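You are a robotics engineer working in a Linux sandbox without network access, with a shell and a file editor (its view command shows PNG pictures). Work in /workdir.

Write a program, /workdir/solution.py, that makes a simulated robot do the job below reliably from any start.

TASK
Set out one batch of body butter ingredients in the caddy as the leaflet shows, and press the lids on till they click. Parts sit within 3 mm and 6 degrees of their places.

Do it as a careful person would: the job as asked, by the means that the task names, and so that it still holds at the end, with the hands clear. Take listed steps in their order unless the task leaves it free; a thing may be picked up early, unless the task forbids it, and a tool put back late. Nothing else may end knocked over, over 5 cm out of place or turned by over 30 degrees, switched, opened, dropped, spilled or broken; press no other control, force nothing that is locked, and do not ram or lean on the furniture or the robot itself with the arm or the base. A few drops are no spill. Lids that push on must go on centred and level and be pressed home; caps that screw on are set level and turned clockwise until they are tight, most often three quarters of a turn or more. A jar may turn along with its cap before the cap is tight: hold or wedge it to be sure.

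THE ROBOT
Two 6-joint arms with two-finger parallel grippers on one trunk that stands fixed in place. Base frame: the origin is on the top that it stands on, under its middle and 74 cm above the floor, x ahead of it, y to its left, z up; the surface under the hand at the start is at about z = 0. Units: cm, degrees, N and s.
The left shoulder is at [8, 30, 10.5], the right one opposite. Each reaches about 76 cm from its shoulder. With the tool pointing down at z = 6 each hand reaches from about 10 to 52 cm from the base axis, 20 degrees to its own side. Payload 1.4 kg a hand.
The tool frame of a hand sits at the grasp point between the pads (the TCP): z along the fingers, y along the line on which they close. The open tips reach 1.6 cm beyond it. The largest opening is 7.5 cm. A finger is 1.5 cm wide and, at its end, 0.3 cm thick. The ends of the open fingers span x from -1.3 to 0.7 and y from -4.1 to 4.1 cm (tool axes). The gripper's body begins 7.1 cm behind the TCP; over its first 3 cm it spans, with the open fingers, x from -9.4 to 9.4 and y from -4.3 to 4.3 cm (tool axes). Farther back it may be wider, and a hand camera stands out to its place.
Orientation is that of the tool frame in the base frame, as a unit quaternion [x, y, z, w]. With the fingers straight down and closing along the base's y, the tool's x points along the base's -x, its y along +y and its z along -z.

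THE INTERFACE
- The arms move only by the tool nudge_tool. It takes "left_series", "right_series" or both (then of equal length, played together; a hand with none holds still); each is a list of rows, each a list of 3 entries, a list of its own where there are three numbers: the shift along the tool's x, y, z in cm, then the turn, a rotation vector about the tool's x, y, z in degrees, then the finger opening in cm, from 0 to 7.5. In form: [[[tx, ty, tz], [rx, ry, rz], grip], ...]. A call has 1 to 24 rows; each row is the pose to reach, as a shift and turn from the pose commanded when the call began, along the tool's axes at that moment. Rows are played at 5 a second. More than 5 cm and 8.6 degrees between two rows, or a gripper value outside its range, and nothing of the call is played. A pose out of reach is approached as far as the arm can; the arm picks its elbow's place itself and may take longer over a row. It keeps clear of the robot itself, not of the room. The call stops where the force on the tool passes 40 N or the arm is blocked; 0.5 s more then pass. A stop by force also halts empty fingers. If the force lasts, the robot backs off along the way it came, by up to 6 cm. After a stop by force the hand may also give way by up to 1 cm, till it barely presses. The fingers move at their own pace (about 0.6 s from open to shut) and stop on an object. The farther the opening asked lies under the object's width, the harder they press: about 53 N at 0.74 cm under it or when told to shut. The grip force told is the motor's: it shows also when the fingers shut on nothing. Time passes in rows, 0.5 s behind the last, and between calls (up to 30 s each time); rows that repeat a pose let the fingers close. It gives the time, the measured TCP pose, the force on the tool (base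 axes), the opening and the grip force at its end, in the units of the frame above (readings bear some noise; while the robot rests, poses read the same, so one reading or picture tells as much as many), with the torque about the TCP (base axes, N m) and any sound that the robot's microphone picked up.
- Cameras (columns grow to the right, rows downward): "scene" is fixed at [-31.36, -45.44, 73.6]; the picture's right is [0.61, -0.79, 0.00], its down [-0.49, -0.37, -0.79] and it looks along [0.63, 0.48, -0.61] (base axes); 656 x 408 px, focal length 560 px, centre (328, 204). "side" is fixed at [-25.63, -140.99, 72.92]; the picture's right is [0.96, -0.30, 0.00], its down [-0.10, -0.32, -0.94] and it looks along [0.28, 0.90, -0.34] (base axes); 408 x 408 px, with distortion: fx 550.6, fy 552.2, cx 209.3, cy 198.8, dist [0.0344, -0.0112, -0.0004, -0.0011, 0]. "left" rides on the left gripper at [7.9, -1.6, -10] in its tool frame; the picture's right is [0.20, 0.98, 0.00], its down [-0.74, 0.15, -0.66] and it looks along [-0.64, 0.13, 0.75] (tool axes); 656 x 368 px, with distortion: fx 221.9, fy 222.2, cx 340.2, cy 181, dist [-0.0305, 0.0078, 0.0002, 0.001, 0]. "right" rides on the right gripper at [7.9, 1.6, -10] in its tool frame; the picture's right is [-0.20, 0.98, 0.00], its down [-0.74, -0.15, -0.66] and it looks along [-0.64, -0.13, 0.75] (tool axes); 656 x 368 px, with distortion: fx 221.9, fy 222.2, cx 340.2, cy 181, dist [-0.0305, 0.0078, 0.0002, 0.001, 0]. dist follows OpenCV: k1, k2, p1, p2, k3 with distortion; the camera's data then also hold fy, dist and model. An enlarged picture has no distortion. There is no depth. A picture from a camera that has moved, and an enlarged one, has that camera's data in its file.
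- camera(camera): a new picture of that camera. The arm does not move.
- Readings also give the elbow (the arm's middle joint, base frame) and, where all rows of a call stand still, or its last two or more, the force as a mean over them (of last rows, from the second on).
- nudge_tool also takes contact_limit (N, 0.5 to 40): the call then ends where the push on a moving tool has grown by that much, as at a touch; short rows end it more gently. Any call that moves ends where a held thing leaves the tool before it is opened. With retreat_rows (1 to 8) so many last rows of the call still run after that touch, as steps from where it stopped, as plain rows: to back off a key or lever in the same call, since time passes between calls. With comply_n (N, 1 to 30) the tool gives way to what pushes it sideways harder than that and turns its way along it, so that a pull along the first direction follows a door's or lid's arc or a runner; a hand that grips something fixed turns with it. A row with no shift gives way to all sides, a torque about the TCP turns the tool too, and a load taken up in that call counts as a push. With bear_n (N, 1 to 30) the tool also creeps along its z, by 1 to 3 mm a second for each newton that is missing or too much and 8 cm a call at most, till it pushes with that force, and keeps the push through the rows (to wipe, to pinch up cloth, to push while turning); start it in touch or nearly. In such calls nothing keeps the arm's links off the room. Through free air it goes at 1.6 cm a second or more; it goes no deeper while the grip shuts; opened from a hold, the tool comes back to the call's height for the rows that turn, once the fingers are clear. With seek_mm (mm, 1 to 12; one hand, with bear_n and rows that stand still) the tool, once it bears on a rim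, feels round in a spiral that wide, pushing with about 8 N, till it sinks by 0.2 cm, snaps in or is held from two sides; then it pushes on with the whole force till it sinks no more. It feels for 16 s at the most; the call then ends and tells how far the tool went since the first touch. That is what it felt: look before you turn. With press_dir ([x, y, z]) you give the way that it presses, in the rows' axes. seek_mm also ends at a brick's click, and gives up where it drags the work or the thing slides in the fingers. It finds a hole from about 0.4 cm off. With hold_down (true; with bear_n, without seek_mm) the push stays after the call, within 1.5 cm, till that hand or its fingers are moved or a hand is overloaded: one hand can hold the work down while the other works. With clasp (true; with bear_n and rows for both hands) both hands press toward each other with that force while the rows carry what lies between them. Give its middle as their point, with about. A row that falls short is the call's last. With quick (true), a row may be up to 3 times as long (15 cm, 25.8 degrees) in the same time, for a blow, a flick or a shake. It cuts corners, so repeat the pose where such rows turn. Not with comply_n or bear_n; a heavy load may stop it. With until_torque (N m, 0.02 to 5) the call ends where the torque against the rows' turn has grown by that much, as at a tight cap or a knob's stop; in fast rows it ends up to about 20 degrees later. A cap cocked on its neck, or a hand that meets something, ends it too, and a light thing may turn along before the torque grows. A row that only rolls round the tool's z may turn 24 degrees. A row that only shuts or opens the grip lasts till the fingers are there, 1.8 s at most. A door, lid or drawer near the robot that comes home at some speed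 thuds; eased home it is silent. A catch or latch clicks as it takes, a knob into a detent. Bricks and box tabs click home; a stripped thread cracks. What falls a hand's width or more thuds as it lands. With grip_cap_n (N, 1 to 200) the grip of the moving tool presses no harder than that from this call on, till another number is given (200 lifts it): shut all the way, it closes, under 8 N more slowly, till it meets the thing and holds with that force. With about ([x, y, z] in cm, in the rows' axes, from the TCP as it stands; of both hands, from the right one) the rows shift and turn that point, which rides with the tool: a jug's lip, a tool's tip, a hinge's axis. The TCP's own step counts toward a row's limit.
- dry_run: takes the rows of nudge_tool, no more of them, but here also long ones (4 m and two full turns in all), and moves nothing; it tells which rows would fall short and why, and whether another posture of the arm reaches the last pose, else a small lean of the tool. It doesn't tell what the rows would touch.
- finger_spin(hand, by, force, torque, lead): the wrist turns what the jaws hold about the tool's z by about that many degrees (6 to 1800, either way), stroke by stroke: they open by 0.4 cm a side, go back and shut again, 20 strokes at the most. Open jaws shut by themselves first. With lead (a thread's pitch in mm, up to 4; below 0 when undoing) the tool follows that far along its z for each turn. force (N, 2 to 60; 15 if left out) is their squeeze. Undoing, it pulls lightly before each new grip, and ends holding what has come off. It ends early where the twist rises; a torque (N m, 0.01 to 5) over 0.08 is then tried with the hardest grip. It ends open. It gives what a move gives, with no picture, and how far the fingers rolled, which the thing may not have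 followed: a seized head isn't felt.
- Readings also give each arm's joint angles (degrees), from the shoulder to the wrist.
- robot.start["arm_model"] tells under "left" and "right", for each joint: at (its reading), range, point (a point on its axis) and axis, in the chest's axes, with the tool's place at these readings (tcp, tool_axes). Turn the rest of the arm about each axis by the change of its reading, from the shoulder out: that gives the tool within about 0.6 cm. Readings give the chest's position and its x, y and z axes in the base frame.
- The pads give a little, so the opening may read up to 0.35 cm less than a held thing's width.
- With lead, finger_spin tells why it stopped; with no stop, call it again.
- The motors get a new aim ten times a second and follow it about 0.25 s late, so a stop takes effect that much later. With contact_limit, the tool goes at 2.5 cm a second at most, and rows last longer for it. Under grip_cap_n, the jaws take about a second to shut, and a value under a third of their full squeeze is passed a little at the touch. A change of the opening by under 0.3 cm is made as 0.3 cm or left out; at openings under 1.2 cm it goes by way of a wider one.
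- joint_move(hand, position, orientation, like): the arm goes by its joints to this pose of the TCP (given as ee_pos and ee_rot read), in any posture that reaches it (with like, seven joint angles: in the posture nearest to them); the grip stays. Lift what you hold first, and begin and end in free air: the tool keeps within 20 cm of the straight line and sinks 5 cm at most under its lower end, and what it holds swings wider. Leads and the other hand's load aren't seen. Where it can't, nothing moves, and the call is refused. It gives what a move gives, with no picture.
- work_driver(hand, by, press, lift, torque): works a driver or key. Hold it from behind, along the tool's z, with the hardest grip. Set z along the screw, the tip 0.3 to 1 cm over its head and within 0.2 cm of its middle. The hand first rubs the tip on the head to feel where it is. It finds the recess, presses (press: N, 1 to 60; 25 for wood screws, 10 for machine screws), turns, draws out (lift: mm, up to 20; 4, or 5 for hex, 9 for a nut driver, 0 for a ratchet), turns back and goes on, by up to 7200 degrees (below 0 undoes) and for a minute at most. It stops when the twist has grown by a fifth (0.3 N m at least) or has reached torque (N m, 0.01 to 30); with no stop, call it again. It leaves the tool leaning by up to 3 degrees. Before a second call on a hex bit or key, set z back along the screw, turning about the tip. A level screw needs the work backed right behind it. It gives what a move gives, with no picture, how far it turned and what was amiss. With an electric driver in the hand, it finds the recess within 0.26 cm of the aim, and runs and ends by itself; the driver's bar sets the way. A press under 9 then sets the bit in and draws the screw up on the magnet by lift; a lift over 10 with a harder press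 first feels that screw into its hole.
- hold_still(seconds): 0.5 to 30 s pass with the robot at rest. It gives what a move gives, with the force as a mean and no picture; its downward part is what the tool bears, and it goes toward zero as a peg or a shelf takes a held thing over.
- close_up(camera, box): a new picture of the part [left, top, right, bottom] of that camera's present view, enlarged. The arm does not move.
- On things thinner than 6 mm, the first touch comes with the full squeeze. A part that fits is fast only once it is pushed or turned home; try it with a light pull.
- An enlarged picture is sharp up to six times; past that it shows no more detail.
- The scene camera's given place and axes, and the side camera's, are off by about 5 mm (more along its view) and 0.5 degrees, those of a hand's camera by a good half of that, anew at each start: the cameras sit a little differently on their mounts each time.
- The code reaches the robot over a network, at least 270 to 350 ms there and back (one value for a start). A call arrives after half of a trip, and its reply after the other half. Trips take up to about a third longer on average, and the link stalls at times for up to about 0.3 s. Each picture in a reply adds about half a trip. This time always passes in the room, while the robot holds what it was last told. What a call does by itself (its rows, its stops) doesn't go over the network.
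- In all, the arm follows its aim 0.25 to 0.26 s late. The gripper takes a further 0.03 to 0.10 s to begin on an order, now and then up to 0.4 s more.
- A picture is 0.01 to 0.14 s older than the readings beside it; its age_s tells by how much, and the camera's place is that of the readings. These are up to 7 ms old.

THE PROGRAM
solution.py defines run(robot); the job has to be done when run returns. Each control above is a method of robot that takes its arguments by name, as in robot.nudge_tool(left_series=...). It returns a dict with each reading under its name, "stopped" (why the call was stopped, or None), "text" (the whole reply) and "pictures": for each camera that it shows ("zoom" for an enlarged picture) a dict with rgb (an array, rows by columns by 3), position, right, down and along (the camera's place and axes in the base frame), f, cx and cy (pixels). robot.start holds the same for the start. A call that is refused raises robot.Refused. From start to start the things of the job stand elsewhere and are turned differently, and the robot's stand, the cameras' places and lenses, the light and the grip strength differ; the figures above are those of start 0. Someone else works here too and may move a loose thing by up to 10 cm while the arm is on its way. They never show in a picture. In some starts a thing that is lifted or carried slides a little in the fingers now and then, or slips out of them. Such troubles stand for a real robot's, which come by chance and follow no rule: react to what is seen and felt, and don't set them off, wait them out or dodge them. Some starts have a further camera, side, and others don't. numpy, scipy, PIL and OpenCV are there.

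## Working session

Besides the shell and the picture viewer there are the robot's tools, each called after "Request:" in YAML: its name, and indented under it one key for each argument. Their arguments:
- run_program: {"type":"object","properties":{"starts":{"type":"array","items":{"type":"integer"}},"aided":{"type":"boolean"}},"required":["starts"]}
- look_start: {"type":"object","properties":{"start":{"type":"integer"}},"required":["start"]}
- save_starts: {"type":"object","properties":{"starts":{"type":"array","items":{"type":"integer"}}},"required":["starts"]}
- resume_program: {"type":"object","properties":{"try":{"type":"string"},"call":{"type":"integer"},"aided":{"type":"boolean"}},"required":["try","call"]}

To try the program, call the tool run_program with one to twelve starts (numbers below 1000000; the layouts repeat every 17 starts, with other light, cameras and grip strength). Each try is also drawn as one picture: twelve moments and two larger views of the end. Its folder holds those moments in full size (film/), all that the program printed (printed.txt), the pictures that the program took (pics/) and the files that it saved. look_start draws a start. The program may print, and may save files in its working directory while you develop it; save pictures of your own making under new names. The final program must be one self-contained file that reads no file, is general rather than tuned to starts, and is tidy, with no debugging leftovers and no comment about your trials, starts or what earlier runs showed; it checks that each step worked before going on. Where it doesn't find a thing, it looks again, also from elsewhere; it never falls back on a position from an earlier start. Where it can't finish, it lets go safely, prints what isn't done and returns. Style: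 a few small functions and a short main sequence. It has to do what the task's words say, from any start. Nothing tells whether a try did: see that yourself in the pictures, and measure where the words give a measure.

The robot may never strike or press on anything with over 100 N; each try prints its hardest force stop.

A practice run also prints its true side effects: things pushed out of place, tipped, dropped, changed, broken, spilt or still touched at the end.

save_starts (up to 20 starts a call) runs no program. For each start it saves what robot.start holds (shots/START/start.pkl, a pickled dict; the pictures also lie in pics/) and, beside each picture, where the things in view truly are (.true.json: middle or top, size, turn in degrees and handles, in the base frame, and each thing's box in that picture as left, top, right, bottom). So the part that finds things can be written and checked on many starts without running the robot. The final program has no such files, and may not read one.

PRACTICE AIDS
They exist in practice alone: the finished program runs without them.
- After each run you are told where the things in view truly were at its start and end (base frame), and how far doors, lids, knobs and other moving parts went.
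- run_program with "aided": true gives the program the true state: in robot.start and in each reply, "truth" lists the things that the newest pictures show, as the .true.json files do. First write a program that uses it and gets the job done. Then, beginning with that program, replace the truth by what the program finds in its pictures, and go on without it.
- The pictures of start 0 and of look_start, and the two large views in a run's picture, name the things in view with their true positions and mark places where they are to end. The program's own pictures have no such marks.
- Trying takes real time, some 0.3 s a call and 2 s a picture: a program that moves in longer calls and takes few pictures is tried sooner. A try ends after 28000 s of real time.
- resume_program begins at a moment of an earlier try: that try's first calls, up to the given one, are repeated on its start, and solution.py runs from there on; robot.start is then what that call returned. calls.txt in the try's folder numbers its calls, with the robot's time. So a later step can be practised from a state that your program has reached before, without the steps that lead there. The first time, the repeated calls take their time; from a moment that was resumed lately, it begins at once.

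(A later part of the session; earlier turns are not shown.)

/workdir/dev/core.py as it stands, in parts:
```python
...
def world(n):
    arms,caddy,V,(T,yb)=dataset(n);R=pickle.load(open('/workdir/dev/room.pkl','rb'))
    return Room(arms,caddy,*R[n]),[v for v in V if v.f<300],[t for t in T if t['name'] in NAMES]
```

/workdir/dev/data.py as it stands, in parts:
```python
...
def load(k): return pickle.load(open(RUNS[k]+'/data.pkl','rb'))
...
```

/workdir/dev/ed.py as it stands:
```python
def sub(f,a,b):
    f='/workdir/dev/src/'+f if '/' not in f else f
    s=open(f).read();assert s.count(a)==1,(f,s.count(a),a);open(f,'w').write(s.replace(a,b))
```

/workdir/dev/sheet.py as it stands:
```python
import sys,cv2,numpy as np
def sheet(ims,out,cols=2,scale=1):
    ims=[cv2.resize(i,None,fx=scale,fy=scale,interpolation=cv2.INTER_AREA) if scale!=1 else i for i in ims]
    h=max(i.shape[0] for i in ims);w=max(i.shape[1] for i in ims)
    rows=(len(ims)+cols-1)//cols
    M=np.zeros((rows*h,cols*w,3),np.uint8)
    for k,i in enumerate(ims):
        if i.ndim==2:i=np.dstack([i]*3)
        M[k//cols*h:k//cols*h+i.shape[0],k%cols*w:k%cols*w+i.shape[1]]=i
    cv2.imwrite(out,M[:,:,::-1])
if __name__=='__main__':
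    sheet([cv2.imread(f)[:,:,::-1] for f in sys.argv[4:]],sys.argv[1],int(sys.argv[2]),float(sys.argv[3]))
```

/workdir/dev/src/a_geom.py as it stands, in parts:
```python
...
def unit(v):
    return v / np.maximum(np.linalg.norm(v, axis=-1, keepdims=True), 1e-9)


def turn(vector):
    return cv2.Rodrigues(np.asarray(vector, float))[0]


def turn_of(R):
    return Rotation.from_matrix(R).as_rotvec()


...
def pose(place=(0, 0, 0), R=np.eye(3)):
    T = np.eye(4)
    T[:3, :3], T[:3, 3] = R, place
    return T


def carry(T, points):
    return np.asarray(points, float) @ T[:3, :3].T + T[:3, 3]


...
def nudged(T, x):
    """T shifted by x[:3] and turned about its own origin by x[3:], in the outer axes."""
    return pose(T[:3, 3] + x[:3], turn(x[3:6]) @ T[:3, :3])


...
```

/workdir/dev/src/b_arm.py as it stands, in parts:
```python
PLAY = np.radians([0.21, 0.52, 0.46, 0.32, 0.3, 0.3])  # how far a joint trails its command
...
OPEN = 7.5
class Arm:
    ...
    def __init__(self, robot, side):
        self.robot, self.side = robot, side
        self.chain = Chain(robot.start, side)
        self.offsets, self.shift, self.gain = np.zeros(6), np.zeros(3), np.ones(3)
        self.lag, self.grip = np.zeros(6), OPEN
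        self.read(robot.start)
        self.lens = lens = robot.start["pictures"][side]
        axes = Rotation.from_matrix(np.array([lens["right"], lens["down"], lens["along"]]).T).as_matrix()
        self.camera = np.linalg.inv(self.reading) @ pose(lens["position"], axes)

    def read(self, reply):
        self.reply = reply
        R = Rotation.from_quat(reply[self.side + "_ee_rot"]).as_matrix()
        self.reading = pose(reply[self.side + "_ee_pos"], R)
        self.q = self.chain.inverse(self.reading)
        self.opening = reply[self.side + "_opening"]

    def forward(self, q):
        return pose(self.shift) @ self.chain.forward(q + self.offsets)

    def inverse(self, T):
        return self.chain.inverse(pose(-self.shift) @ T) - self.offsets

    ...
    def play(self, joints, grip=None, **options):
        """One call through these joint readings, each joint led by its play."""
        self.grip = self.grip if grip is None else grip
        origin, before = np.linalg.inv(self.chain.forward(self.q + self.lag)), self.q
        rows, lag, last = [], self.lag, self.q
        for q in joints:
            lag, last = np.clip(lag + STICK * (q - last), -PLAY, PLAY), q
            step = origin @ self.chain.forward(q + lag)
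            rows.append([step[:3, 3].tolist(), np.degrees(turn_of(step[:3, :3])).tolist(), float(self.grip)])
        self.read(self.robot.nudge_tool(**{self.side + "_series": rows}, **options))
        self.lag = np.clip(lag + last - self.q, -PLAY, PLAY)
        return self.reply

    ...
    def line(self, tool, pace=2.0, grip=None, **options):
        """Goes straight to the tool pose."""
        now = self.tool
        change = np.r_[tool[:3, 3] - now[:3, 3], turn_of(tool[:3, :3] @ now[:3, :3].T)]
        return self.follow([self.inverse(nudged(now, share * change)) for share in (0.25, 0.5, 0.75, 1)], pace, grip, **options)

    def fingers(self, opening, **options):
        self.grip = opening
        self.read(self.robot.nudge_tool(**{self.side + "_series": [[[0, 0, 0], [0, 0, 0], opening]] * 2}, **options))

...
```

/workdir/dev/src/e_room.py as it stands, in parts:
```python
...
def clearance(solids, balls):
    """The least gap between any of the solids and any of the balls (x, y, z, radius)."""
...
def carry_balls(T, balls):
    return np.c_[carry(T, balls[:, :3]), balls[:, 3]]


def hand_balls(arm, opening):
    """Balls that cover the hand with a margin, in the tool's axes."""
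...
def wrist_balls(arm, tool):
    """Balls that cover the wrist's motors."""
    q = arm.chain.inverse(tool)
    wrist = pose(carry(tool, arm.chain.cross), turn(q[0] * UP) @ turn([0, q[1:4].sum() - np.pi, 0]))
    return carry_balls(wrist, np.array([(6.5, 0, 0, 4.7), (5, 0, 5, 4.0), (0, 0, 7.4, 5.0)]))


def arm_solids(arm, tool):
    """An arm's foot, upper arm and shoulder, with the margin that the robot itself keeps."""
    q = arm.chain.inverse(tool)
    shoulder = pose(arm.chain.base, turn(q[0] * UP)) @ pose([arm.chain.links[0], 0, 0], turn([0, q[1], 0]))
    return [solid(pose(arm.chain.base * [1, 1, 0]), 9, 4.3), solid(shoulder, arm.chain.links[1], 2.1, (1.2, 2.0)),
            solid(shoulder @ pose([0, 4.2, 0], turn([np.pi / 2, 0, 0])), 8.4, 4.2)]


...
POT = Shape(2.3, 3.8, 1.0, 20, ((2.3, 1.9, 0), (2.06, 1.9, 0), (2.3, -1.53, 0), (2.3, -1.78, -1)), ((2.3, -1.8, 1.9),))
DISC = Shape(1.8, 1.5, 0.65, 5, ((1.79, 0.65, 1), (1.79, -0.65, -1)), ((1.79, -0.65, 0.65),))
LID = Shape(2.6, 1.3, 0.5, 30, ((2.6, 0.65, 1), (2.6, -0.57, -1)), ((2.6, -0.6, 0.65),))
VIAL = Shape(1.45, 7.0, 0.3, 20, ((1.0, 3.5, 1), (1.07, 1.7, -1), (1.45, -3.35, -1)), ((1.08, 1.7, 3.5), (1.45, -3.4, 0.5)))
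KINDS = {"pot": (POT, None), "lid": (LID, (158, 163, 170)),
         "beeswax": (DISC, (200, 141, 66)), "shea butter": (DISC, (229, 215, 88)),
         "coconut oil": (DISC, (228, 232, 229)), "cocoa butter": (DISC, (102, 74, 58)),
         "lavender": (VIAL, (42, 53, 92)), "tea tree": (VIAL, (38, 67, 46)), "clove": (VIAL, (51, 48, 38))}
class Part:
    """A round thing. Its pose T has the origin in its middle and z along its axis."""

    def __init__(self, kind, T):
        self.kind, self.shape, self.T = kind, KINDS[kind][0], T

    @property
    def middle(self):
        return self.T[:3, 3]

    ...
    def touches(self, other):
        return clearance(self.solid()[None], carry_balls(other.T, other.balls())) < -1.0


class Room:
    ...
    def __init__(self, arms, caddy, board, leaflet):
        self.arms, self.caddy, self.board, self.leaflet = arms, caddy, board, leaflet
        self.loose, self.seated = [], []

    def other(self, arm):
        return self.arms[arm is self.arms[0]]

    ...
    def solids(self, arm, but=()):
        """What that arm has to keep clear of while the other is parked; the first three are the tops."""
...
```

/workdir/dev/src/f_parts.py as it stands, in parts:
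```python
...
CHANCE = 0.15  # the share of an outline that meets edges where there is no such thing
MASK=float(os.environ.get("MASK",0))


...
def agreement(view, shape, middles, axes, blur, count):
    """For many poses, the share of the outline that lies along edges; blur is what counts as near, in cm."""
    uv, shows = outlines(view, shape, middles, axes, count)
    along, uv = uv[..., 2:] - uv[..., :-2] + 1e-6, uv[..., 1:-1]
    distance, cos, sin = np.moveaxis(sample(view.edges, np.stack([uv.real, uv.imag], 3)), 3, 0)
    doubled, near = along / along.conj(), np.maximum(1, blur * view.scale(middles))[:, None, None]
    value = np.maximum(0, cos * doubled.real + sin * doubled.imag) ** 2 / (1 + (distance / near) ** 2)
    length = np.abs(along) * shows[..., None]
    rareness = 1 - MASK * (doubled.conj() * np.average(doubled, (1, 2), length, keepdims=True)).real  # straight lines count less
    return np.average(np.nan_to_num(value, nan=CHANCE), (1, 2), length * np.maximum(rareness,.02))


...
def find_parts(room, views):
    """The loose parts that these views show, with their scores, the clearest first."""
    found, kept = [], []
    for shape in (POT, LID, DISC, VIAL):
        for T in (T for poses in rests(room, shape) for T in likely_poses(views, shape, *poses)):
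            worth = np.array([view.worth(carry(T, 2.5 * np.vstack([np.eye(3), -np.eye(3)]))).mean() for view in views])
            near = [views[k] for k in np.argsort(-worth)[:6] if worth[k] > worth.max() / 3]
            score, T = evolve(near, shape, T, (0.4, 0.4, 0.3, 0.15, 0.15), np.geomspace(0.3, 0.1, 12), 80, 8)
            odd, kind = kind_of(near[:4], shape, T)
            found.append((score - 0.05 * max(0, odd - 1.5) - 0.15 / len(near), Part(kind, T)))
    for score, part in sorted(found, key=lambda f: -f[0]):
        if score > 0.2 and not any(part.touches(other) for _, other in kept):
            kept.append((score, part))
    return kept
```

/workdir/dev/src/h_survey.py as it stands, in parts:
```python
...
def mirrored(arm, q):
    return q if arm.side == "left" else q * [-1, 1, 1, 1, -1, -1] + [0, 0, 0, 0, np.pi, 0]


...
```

```bash
cd /workdir/dev; python3 - <<'E'
from ed import sub
sub('f_parts.py','MASK=float(os.environ.get("MASK",0))\n','')
sub('f_parts.py','1 - MASK * (doubled','1 - (doubled')
sub('f_parts.py','np.maximum(rareness,.02)','rareness')
sub('f_parts.py','''    """The loose parts that these views show, with their scores, the clearest first."""''','''    """The loose parts that these views show."""''')
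sub('f_parts.py','''found.append((score - 0.05 * max(0, odd - 1.5) - 0.15 / len(near), Part(kind, T)))
    for score, part in sorted(found, key=lambda f: -f[0]):
        if score > 0.2 and not any(part.touches(other) for _, other in kept):
            kept.append((score, part))''','''found.append(Part(kind, T, score - 0.05 * max(0, odd - 1.5) - 0.15 / len(near)))
    for part in sorted(found, key=lambda part: -part.score):
        if part.score > 0.235 and not any(part.touches(other) for other in kept):
            kept.append(part)''')
sub('e_room.py','''    def __init__(self, kind, T):
        self.kind, self.shape, self.T = kind, KINDS[kind][0], T
''','''    def __init__(self, kind, T, score=1.0):
        self.kind, self.shape, self.T, self.score = kind, KINDS[kind][0], T, score
''')
sub('e_room.py','self.loose, self.seated = [], []','self.loose, self.seated, self.failures = [], [], []')
sub('b_arm.py','''        self.lag, self.grip = np.zeros(6), OPEN
''','''        self.lag, self.grip, self.load, self.clicks = np.zeros(6), OPEN, None, 0
''')
sub('b_arm.py','''        self.opening = reply[self.side + "_opening"]
''','''        self.opening = reply[self.side + "_opening"]
        self.clicks += any(line.startswith("heard") and ("snap" in line or "click" in line) for line in reply.get("text", "").split("\\n"))
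''')
sub('b_arm.py','''        origin, before = np.linalg.inv(self.chain.forward(self.q + self.lag)), self.q
''','''        origin = np.linalg.inv(self.chain.forward(self.q + self.lag))
''')
sub('b_arm.py','''        self.lag = np.clip(lag + last - self.q, -PLAY, PLAY)
''','''        self.lag = np.clip(lag + last - self.q, -PLAY, PLAY) * (not self.reply["stopped"])
''')
sub('b_arm.py','''    def fingers(self''','''    def settle(self, tool, within=0.15):
        """Corrects small errors of place till the tool is that near the pose."""
        for _ in range(3):
            if np.linalg.norm(self.tool[:3, 3] - tool[:3, 3]) > within:
                self.line(tool, 1)

    def fingers(self''')
E
cat > src/g_plan.py <<'E'
RISE = 4.0  # the straight way down to a grasp or a seat
TRAVEL = 10.0  # the height that the hand and its load keep on their way
LEANS = range(-90, 91, 10)
READY = np.radians([0, -15, 105, 76, 90, 0])
RIM = 2.5  # of a seated pot, over the caddy's top
Stance = namedtuple("Stance", "cost tool")
Plan = namedtuple("Plan", "cost arm lean part goal")
NO_STANCE, NO_PLAN = Stance(np.inf, None), Plan(np.inf, None, None, None, None)


def slack(arm, T):
    """Degrees that the joints have left at the tool pose T; below zero where it is out of reach."""
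    q = np.array([arm.inverse(T), arm.chain.inverse(T)])
    stretch = (q[:, 2].min() + arm.chain.crook) / 2 - 0.1
    return np.degrees(min(stretch, np.min(q - arm.chain.limits[0]), np.min(arm.chain.limits[1] - q)))


def held_at(shape, lean):
    """The part's pose in the tool's axes when the fingers lean by so many degrees to its axis."""
    R = turn([0, -np.radians(lean), 0]) @ DOWN
    return np.linalg.inv(pose(shape.hold * UP - 0.9 * R[:, 2], R))


def above(tool, rise):
    """The tool so far out in the direction nearest to straight up that runs along the pads."""
    return pose(rise * unit(UP - tool[2, 1] * tool[:3, 1])) @ tool


def gap_at(arm, tool, balls, solids):
    balls = carry_balls(tool, balls)
    return min(clearance(solids, np.vstack([balls, wrist_balls(arm, tool)])), clearance(np.array(arm_solids(arm, tool)), balls))


def stance(arm, held, T, opening, solids, like=None):
    """The best tool pose that has the held part at T, of all turns about its axis."""
    balls, best = hand_balls(arm, opening), NO_STANCE
    for yaw in np.radians(np.arange(0, 360, 10)):
        tool = T @ pose(R=turn(yaw * UP)) @ np.linalg.inv(held)
        spare = -1 if tool[2, 2] > -0.45 or slack(arm, tool) < 2 else min(slack(arm, tool), slack(arm, above(tool, RISE)))
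        if spare < 2:
            continue
        q = arm.inverse(tool)
        cost = 6 / spare + q[5] ** 2 * 0.3 + (q[4] - np.pi / 2) ** 2 + 6 * tool[2, 1] ** 2 + 2 * (1 + tool[2, 2])
        cost += 0 if like is None else 6 * np.linalg.norm(turn_of(tool[:3, :3] @ like[:3, :3].T))
        if cost > best.cost or clearance(solids[:3], carry_balls(tool, balls)) <= 0:
            continue
        gap = min(gap_at(arm, above(tool, rise), balls, solids[3:]) for rise in (0, RISE / 2, RISE))
        if gap > 0 and cost + 0.5 / (gap + 0.15) < best.cost:
            best = Stance(cost + 0.5 / (gap + 0.15), tool)
    return best


def mouth(goal):
    """How far above its seat a part is when its foot enters the well or meets the pot's rim."""
    return goal.shape.height / 2 + RIM * (goal.shape in (DISC, LID)) - goal.middle[2]


def drop(goal):
    """How far above its seat a part is let go."""
    return mouth(goal) - 0.3 if goal.shape is DISC else 0


def take_stance(room, arm, held, part, like=None):
    return stance(arm, held, part.T, 2 * part.shape.radius + 1.6, room.solids(arm, [part]), like)


def seat_stance(room, arm, held, goal, leaving=None, like=None):
    below = [part for part in room.seated if np.allclose(part.middle[:2], goal.middle[:2])]
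    T = room.caddy @ pose(drop(goal) * UP) @ goal.T
    return stance(arm, held, T, 2 * goal.shape.radius + 1.0, room.solids(arm, [leaving, *below]), like)


def grips(room, part, leans):
    """The ways to take the part; those that have failed before cost more."""
    for arm in (arm for arm in room.arms if np.linalg.norm(part.middle - arm.chain.base) < 66):
        for lean in leans:
            cost = take_stance(room, arm, held_at(part.shape, lean), part).cost + 20 * max(0, 0.35 - part.score)
            cost += sum(2 + 2 * (old.arm is arm and old.lean == lean) for old in room.failures if np.linalg.norm(old.part.middle - part.middle) < 2)
            if cost < np.inf:
                yield Plan(cost, arm, lean, part, None)


def direct_plan(room, parts, goal):
    """The best way to bring one of the parts to the goal in a single grip."""
    best, leans = NO_PLAN, [lean for lean in LEANS if abs(lean) <= (60 if goal.shape in (POT, VIAL) else 30)]
    for grip in sorted((grip for part in parts for grip in grips(room, part, leans)), key=lambda grip: grip.cost):
        if grip.cost + 0.5 < best.cost:
            cost = grip.cost + seat_stance(room, grip.arm, held_at(goal.shape, grip.lean), goal, grip.part).cost
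            best = grip._replace(cost=cost, goal=goal) if cost < best.cost else best
    return best


def lifted(arm, q, height):
    """Joints that have the tool so much higher, leaning it outward as far as its reach asks."""
    T = pose(height * UP) @ arm.forward(q)
    for lean in np.radians(np.arange(0, 60, 3)):
        leaning = nudged(T, np.r_[0, 0, 0, lean * np.sin(q[0]), -lean * np.cos(q[0]), 0])
        if slack(arm, leaning) > 1:
            return arm.inverse(leaning)
    return np.clip(q - [0, height / 45, 0, 0, 0, 0], *arm.chain.limits)


def lowest(tool, balls):
    return (carry(tool, balls[:, :3])[:, 2] - balls[:, 3]).min()


def way_over(arm, q, balls, solids):
    """The least gap and the corners of the roomiest way up and across till the tool is over its pose at q."""
    best = (-np.inf, None)
    for extra in (0, 3, 7):
        first, last = (lifted(arm, end, max(0, TRAVEL + extra - lowest(arm.forward(end), balls))) for end in (arm.q, q))
        drawn_in = np.r_[(first[0] + last[0]) / 2, READY[1:]]
        for corners in ([first, last], [first, drawn_in, last]):
            steps = np.vstack([np.linspace(a, b, 12) for a, b in zip(corners, corners[1:])])
            gap = min(gap_at(arm, arm.forward(step), balls, solids) for step in steps)
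            if gap > best[0] + 0.2:
                best = gap, corners
            if best[0] > 1.2:
                return best
    return best
E
cat > t3.py <<'E'
from core import *
K=pickle.load(open('/tmp/k1','rb'))
def goal(kind,u,v,z):return Part(kind,pose([u,v,z]))
G=[goal('pot',u,3.6,.6) for u in(-8.2,0,8.2)]+[goal('beeswax',-8.2,3.6,-.15)]+[goal(k,u,3.6,z) for k,u in(('shea butter',0),('coconut oil',8.2)) for z in(-.15,1.35)]+[goal('lid',u,3.6,2.3) for u in(-8.2,0,8.2)]+[goal('tea tree',9.5,-4.2,2.2),goal('lavender',-9.5,-4.2,2.2)]
def pworld(n):
    room,V,T=world(n);room.loose=[Part(k,P,s) for s,k,P in K[n] if s>.235]
    for A in room.arms:A.q=mirrored(A,PARKED)
    return room
if __name__=='__main__':
  for n in map(int,sys.argv[1:]):
    room=pworld(n);t=time.time();o=[]
    for g in G:
        p=direct_plan(room,[p for p in room.loose if p.kind==g.kind],g)
        if p.arm is None:o.append('NONE '+g.kind);continue
        A=p.arm;h=held_at(g.shape,p.lean);a=take_stance(room,A,h,p.part).tool;b=seat_stance(room,A,h,g,p.part).tool
        if room.other(A).q[0]!=mirrored(room.other(A),PARKED)[0]:room.other(A).q=mirrored(room.other(A),PARKED)
        gaps=[]
        for tool,balls in((a,hand_balls(A,2*g.shape.radius+1.6)),(b,np.vstack([hand_balls(A,2*g.shape.radius),carry_balls(h,p.part.balls())]))):
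            S=room.solids(A,[p.part]);q=A.inverse(above(tool,RISE));gp,c=way_over(A,q,balls,S)
            ends=min(gap_at(A,A.forward(x),balls,S) for x in np.vstack([np.linspace(A.q,c[0],5),np.linspace(c[-1],q,5)]));gaps+=[gp,ends];A.q=q
        room.loose.remove(p.part);room.seated.append(g)
        o.append(f'{g.kind[:3]}:{A.side[0]}{p.lean}:{p.cost:.0f}'+(f'{np.round(gaps,1)}' if min(gaps)<.3 else ''))
    print(n,'%.0fs'%(time.time()-t),' '.join(o),flush=True)
E
python3 t3.py 0 1 2 3 4 5 6 7 8 > /tmp/o1 & python3 t3.py 9 10 11 12 13 14 15 16; wait; cat /tmp/o1
```

```text
9 6s pot:r30:1 pot:r20:1 pot:r10:2 bee:l20:1 she:l20:1 she:l20:3 coc:r20:1 coc:l30:2 lid:r30:2 lid:r20:2 lid:r10:1 tea:r20:1 lav:r20:1
10 5s pot:l30:1 pot:r20:1 pot:r20:1 bee:l10:1 she:l20:1 she:l20:1 coc:l20:1 coc:l-20:4 lid:r30:2 NONE lid NONE lid tea:r10:1 lav:l10:1
11 5s pot:r20:1 pot:r20:1 pot:r10:1 bee:l20:1 she:l20:1 she:l20:1 coc:r20:1 coc:l30:2 lid:r30:2 NONE lid NONE lid tea:r10:1 lav:l20:1
12 5s pot:r10:1 pot:r20:1 pot:r30:2 bee:l10:1 she:l10:1 she:l10:1 coc:l10:1 coc:l10:1 lid:r0:2 NONE lid NONE lid tea:l20:1 lav:r20:1
13 5s pot:r30:1 pot:r20:1 pot:r20:2 bee:l20:1 she:l20:1 she:l20:1 coc:r20:1 coc:l30:1 lid:r-20:3 NONE lid NONE lid tea:r10:1 lav:l20:1
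14 6s pot:l20:1 pot:r30:2 pot:r10:2 bee:l20:1 she:l20:1 she:l20:1 coc:l30:1 coc:l-30:3 lid:l20:1 lid:r30:2 NONE lid tea:r20:1 lav:l20:1
15 5s pot:l10:1 pot:l20:1 pot:r20:1 bee:l10:1 she:l10:1 she:l20:1 coc:l20:1 NONE coconut oil NONE lid lid:r30:1 lid:r10:2 tea:l20:1 lav:l10:1
16 6s pot:l10:1 pot:l20:1 pot:l10:2 bee:l10:1 she:l10:1 she:l10:1 coc:l30:1 coc:l10:1 lid:l10:1 lid:l20:1 NONE lid tea:l0:2 lav:l10:1
0 5s pot:l10:1 pot:l10:2 pot:l20:3 bee:l20:1 she:l20:1 she:l10:1 coc:l20:1 coc:l10:2 lid:l10:2 NONE lid NONE lid tea:l10:1 lav:l10:1
1 5s pot:r20:1 pot:r20:1 pot:r-20:2 bee:l20:1 she:l20:1 she:l10:3 coc:l30:1 coc:r30:2 lid:r30:2 lid:r10:2 lid:r0:2 tea:r10:1 lav:l20:1
2 5s pot:r30:1 pot:r20:1 pot:l30:2[-0.2 -0.2  1.4 -0.5] bee:l20:1 she:l-10:3 she:l10:3 coc:r20:1 coc:l30:1 lid:r30:1 lid:r10:3 NONE lid tea:r10:1 lav:l20:1
3 4s pot:r20:1 pot:r10:1 pot:r20:1 bee:l20:2 she:l20:1 she:l0:2 coc:l10:1 coc:l10:2 lid:r10:2 NONE lid NONE lid tea:l20:1 lav:r10:1
4 5s pot:l10:1 pot:l20:1 pot:l20:2 bee:l30:2 she:l10:1 she:l20:1 coc:l20:1 coc:l10:1 lid:l20:1 lid:l0:2 NONE lid NONE tea tree NONE lavender
5 5s pot:r10:1 pot:r10:1 pot:l40:3 bee:l20:1 she:l10:1 she:l10:1 coc:l10:1 coc:l20:1 lid:r10:1 lid:r20:1 NONE lid tea:l20:1 lav:r10:1
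6 5s pot:r20:1 pot:r20:1 pot:r20:1 bee:l20:1 she:l20:1 she:l20:1 coc:r20:1 coc:l30:1 lid:r30:1 NONE lid NONE lid tea:r10:1 lav:r60:4
7 6s pot:l20:1 pot:r30:2 pot:l40:2 bee:l10:1 she:l20:1 she:l20:1 coc:l20:1 coc:l20:2 lid:l10:1 lid:r30:2 lid:r20:1 tea:r20:1 lav:l10:1
8 5s pot:r30:1 pot:r20:1 pot:r20:2 bee:l20:1 she:l20:1 she:l20:1 coc:r20:2 coc:l30:2 NONE lid NONE lid NONE lid tea:r10:1 lav:l20:1
```

```bash
cd /workdir/dev; ls -la . src; wc -l src/*.py; cat core.py ed.py
```

```text
.:
total 2652
drwxr-xr-x 5 agent agent    4096 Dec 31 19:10 .
drwxr-xr-x 8 agent agent    4096 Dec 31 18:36 ..
drwxr-xr-x 2 agent agent    4096 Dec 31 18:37 __pycache__
-rw-r--r-- 1 agent agent 2592128 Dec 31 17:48 cadmed.npy
-rw-r--r-- 1 agent agent   13087 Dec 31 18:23 cal.pkl
-rw-r--r-- 1 agent agent    2913 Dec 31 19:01 core.py
-rw-r--r-- 1 agent agent     862 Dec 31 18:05 data.py
-rw-r--r-- 1 agent agent     160 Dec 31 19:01 ed.py
-rw-r--r-- 1 agent agent   32310 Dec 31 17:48 err.pkl
-rw-r--r-- 1 agent agent    3662 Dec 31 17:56 lib.py
-rw-r--r-- 1 agent agent    1583 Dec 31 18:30 mock.py
-rw-r--r-- 1 agent agent     564 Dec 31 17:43 mont.py
drwxr-xr-x 3 agent agent    4096 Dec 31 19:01 old
-rw-r--r-- 1 agent agent    5630 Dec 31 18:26 room.pkl
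-rw-r--r-- 1 agent agent     621 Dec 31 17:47 sheet.py
drwxr-xr-x 2 agent agent    4096 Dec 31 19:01 src
-rw-r--r-- 1 agent agent     785 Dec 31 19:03 t1.py
-rw-r--r-- 1 agent agent     832 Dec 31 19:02 t2.py
-rw-r--r-- 1 agent agent    1637 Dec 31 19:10 t3.py
-rw-r--r-- 1 agent agent    2079 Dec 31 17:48 vis.py

src:
total 64
drwxr-xr-x 2 agent agent  4096 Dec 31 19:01 .
drwxr-xr-x 5 agent agent  4096 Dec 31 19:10 ..
-rw-r--r-- 1 agent agent  3438 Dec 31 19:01 a_geom.py
-rw-r--r-- 1 agent agent  4989 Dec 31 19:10 b_arm.py
-rw-r--r-- 1 agent agent 10160 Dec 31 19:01 c_view.py
-rw-r--r-- 1 agent agent  2406 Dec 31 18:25 d_calib.py
-rw-r--r-- 1 agent agent  5356 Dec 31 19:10 e_room.py
-rw-r--r-- 1 agent agent  7279 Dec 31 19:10 f_parts.py
-rw-r--r-- 1 agent agent  5766 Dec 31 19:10 g_plan.py
-rw-r--r-- 1 agent agent  1533 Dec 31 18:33 h_survey.py
   87 src/a_geom.py
   98 src/b_arm.py
  193 src/c_view.py
   40 src/d_calib.py
  102 src/e_room.py
  122 src/f_parts.py
  120 src/g_plan.py
   35 src/h_survey.py
  797 total
import glob,os,pickle,sys,time
os.environ.setdefault('OPENBLAS_NUM_THREADS','1')
for _f in sorted(glob.glob('/workdir/dev/src/*.py')): exec(compile(open(_f).read(),_f,'exec'))
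np.set_printoptions(suppress=True,linewidth=220,precision=2)
from sheet import sheet
def camT(p): return pose(p['position'],Rotation.from_matrix(np.array([p['right'],p['down'],p['along']]).T).as_matrix())
def draw(view,outline,T,im=None,col=(255,0,0),raw=None):
    im=np.clip(np.nan_to_num(view.rgb),0,255).astype(np.uint8).copy() if im is None else im
    P=outline(carry(np.linalg.inv(T),view.T[:3,3]))[0]
    for u in view.project(carry(T,P)):
        if np.abs(u).max()<5000: cv2.circle(im,(int(round(u[0])),int(round(u[1]))),0,col,-1)
    return im
def draw_solids(view,solids,im,col=(255,0,0)):
    for s in solids:
        T=np.linalg.inv(np.vstack([s[:12].reshape(3,4),[0,0,0,1]]));h,r,a,b=s[12:]
        t=np.linspace(0,2*np.pi,33)+.01;ring=np.c_[r*np.cos(t)+a*np.sign(np.cos(t)),r*np.sin(t)+b*np.sign(np.sin(t)),0*t]
        U=[np.clip(view.project(carry(T,ring+[0,0,z])),-3000,3000).astype(np.int32) for z in (0,h)]
        cv2.polylines(im,U,True,col);cv2.polylines(im,[cv2.convexHull(np.vstack(U))],True,col)
    return im
def draw_balls(view,balls,im,col=(0,255,0)):
    for b in balls: cv2.circle(im,tuple(view.project(b[:3]).astype(int)),int(b[3]*view.scale(b[:3])),col)
    return im
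def up(p,k,box):
    p=dict(p);x0,y0,x1,y1=box
    p['rgb']=cv2.resize(p['rgb'][y0:y1,x0:x1],None,fx=k,fy=k,interpolation=cv2.INTER_CUBIC);p['f']*=k;p['cx']=(p['cx']-x0+.5)*k-.5;p['cy']=(p['cy']-y0+.5)*k-.5
    return p
def dataset(n):
    import data,types
    D=data.load(n);cal=pickle.load(open('/workdir/dev/cal.pkl','rb'))[n]
    arms=[Arm(types.SimpleNamespace(start=D['start']),s) for s in('left','right')]
    for A,c in zip(arms,cal['arms']): A.offsets,A.shift,A.camera=c;balance_colours(A,[s for s in D['S'] if s['side']==A.side and s['f']<300])
    V=[]
    for s in D['S']:
        A=arms[s['side']=='right'];v=A.view(s,A.chain.inverse(s['T']),7.5);v.tag=(s['side'][0],s['view']);V.append(v)
    return arms,cal['caddy'],V,data.truth(n)

def draw_part(view,shape,T,im=None,col=(255,0,0)):
    im=np.clip(np.nan_to_num(view.rgb),0,255).astype(np.uint8).copy() if im is None else im
    uv,sh=outlines(view,shape,T[None,:3,3],T[None,:3,2],24)
    for u in uv[0][sh[0]].ravel():
        if abs(u)<5000: cv2.circle(im,(int(round(u.real)),int(round(u.imag))),0,col,-1)
    return im
NAMES={'small glass pot':'pot','pot lid':'lid','beeswax disc':'beeswax','shea butter disc':'shea butter','coconut oil disc':'coconut oil','cocoa butter disc':'cocoa butter','lavender vial':'lavender','tea tree vial':'tea tree','clove vial':'clove'}
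def world(n):
    arms,caddy,V,(T,yb)=dataset(n);R=pickle.load(open('/workdir/dev/room.pkl','rb'))
    return Room(arms,caddy,*R[n]),[v for v in V if v.f<300],[t for t in T if t['name'] in NAMES]
def sub(f,a,b):
    f='/workdir/dev/src/'+f if '/' not in f else f
    s=open(f).read();assert s.count(a)==1,(f,s.count(a),a);open(f,'w').write(s.replace(a,b))
```

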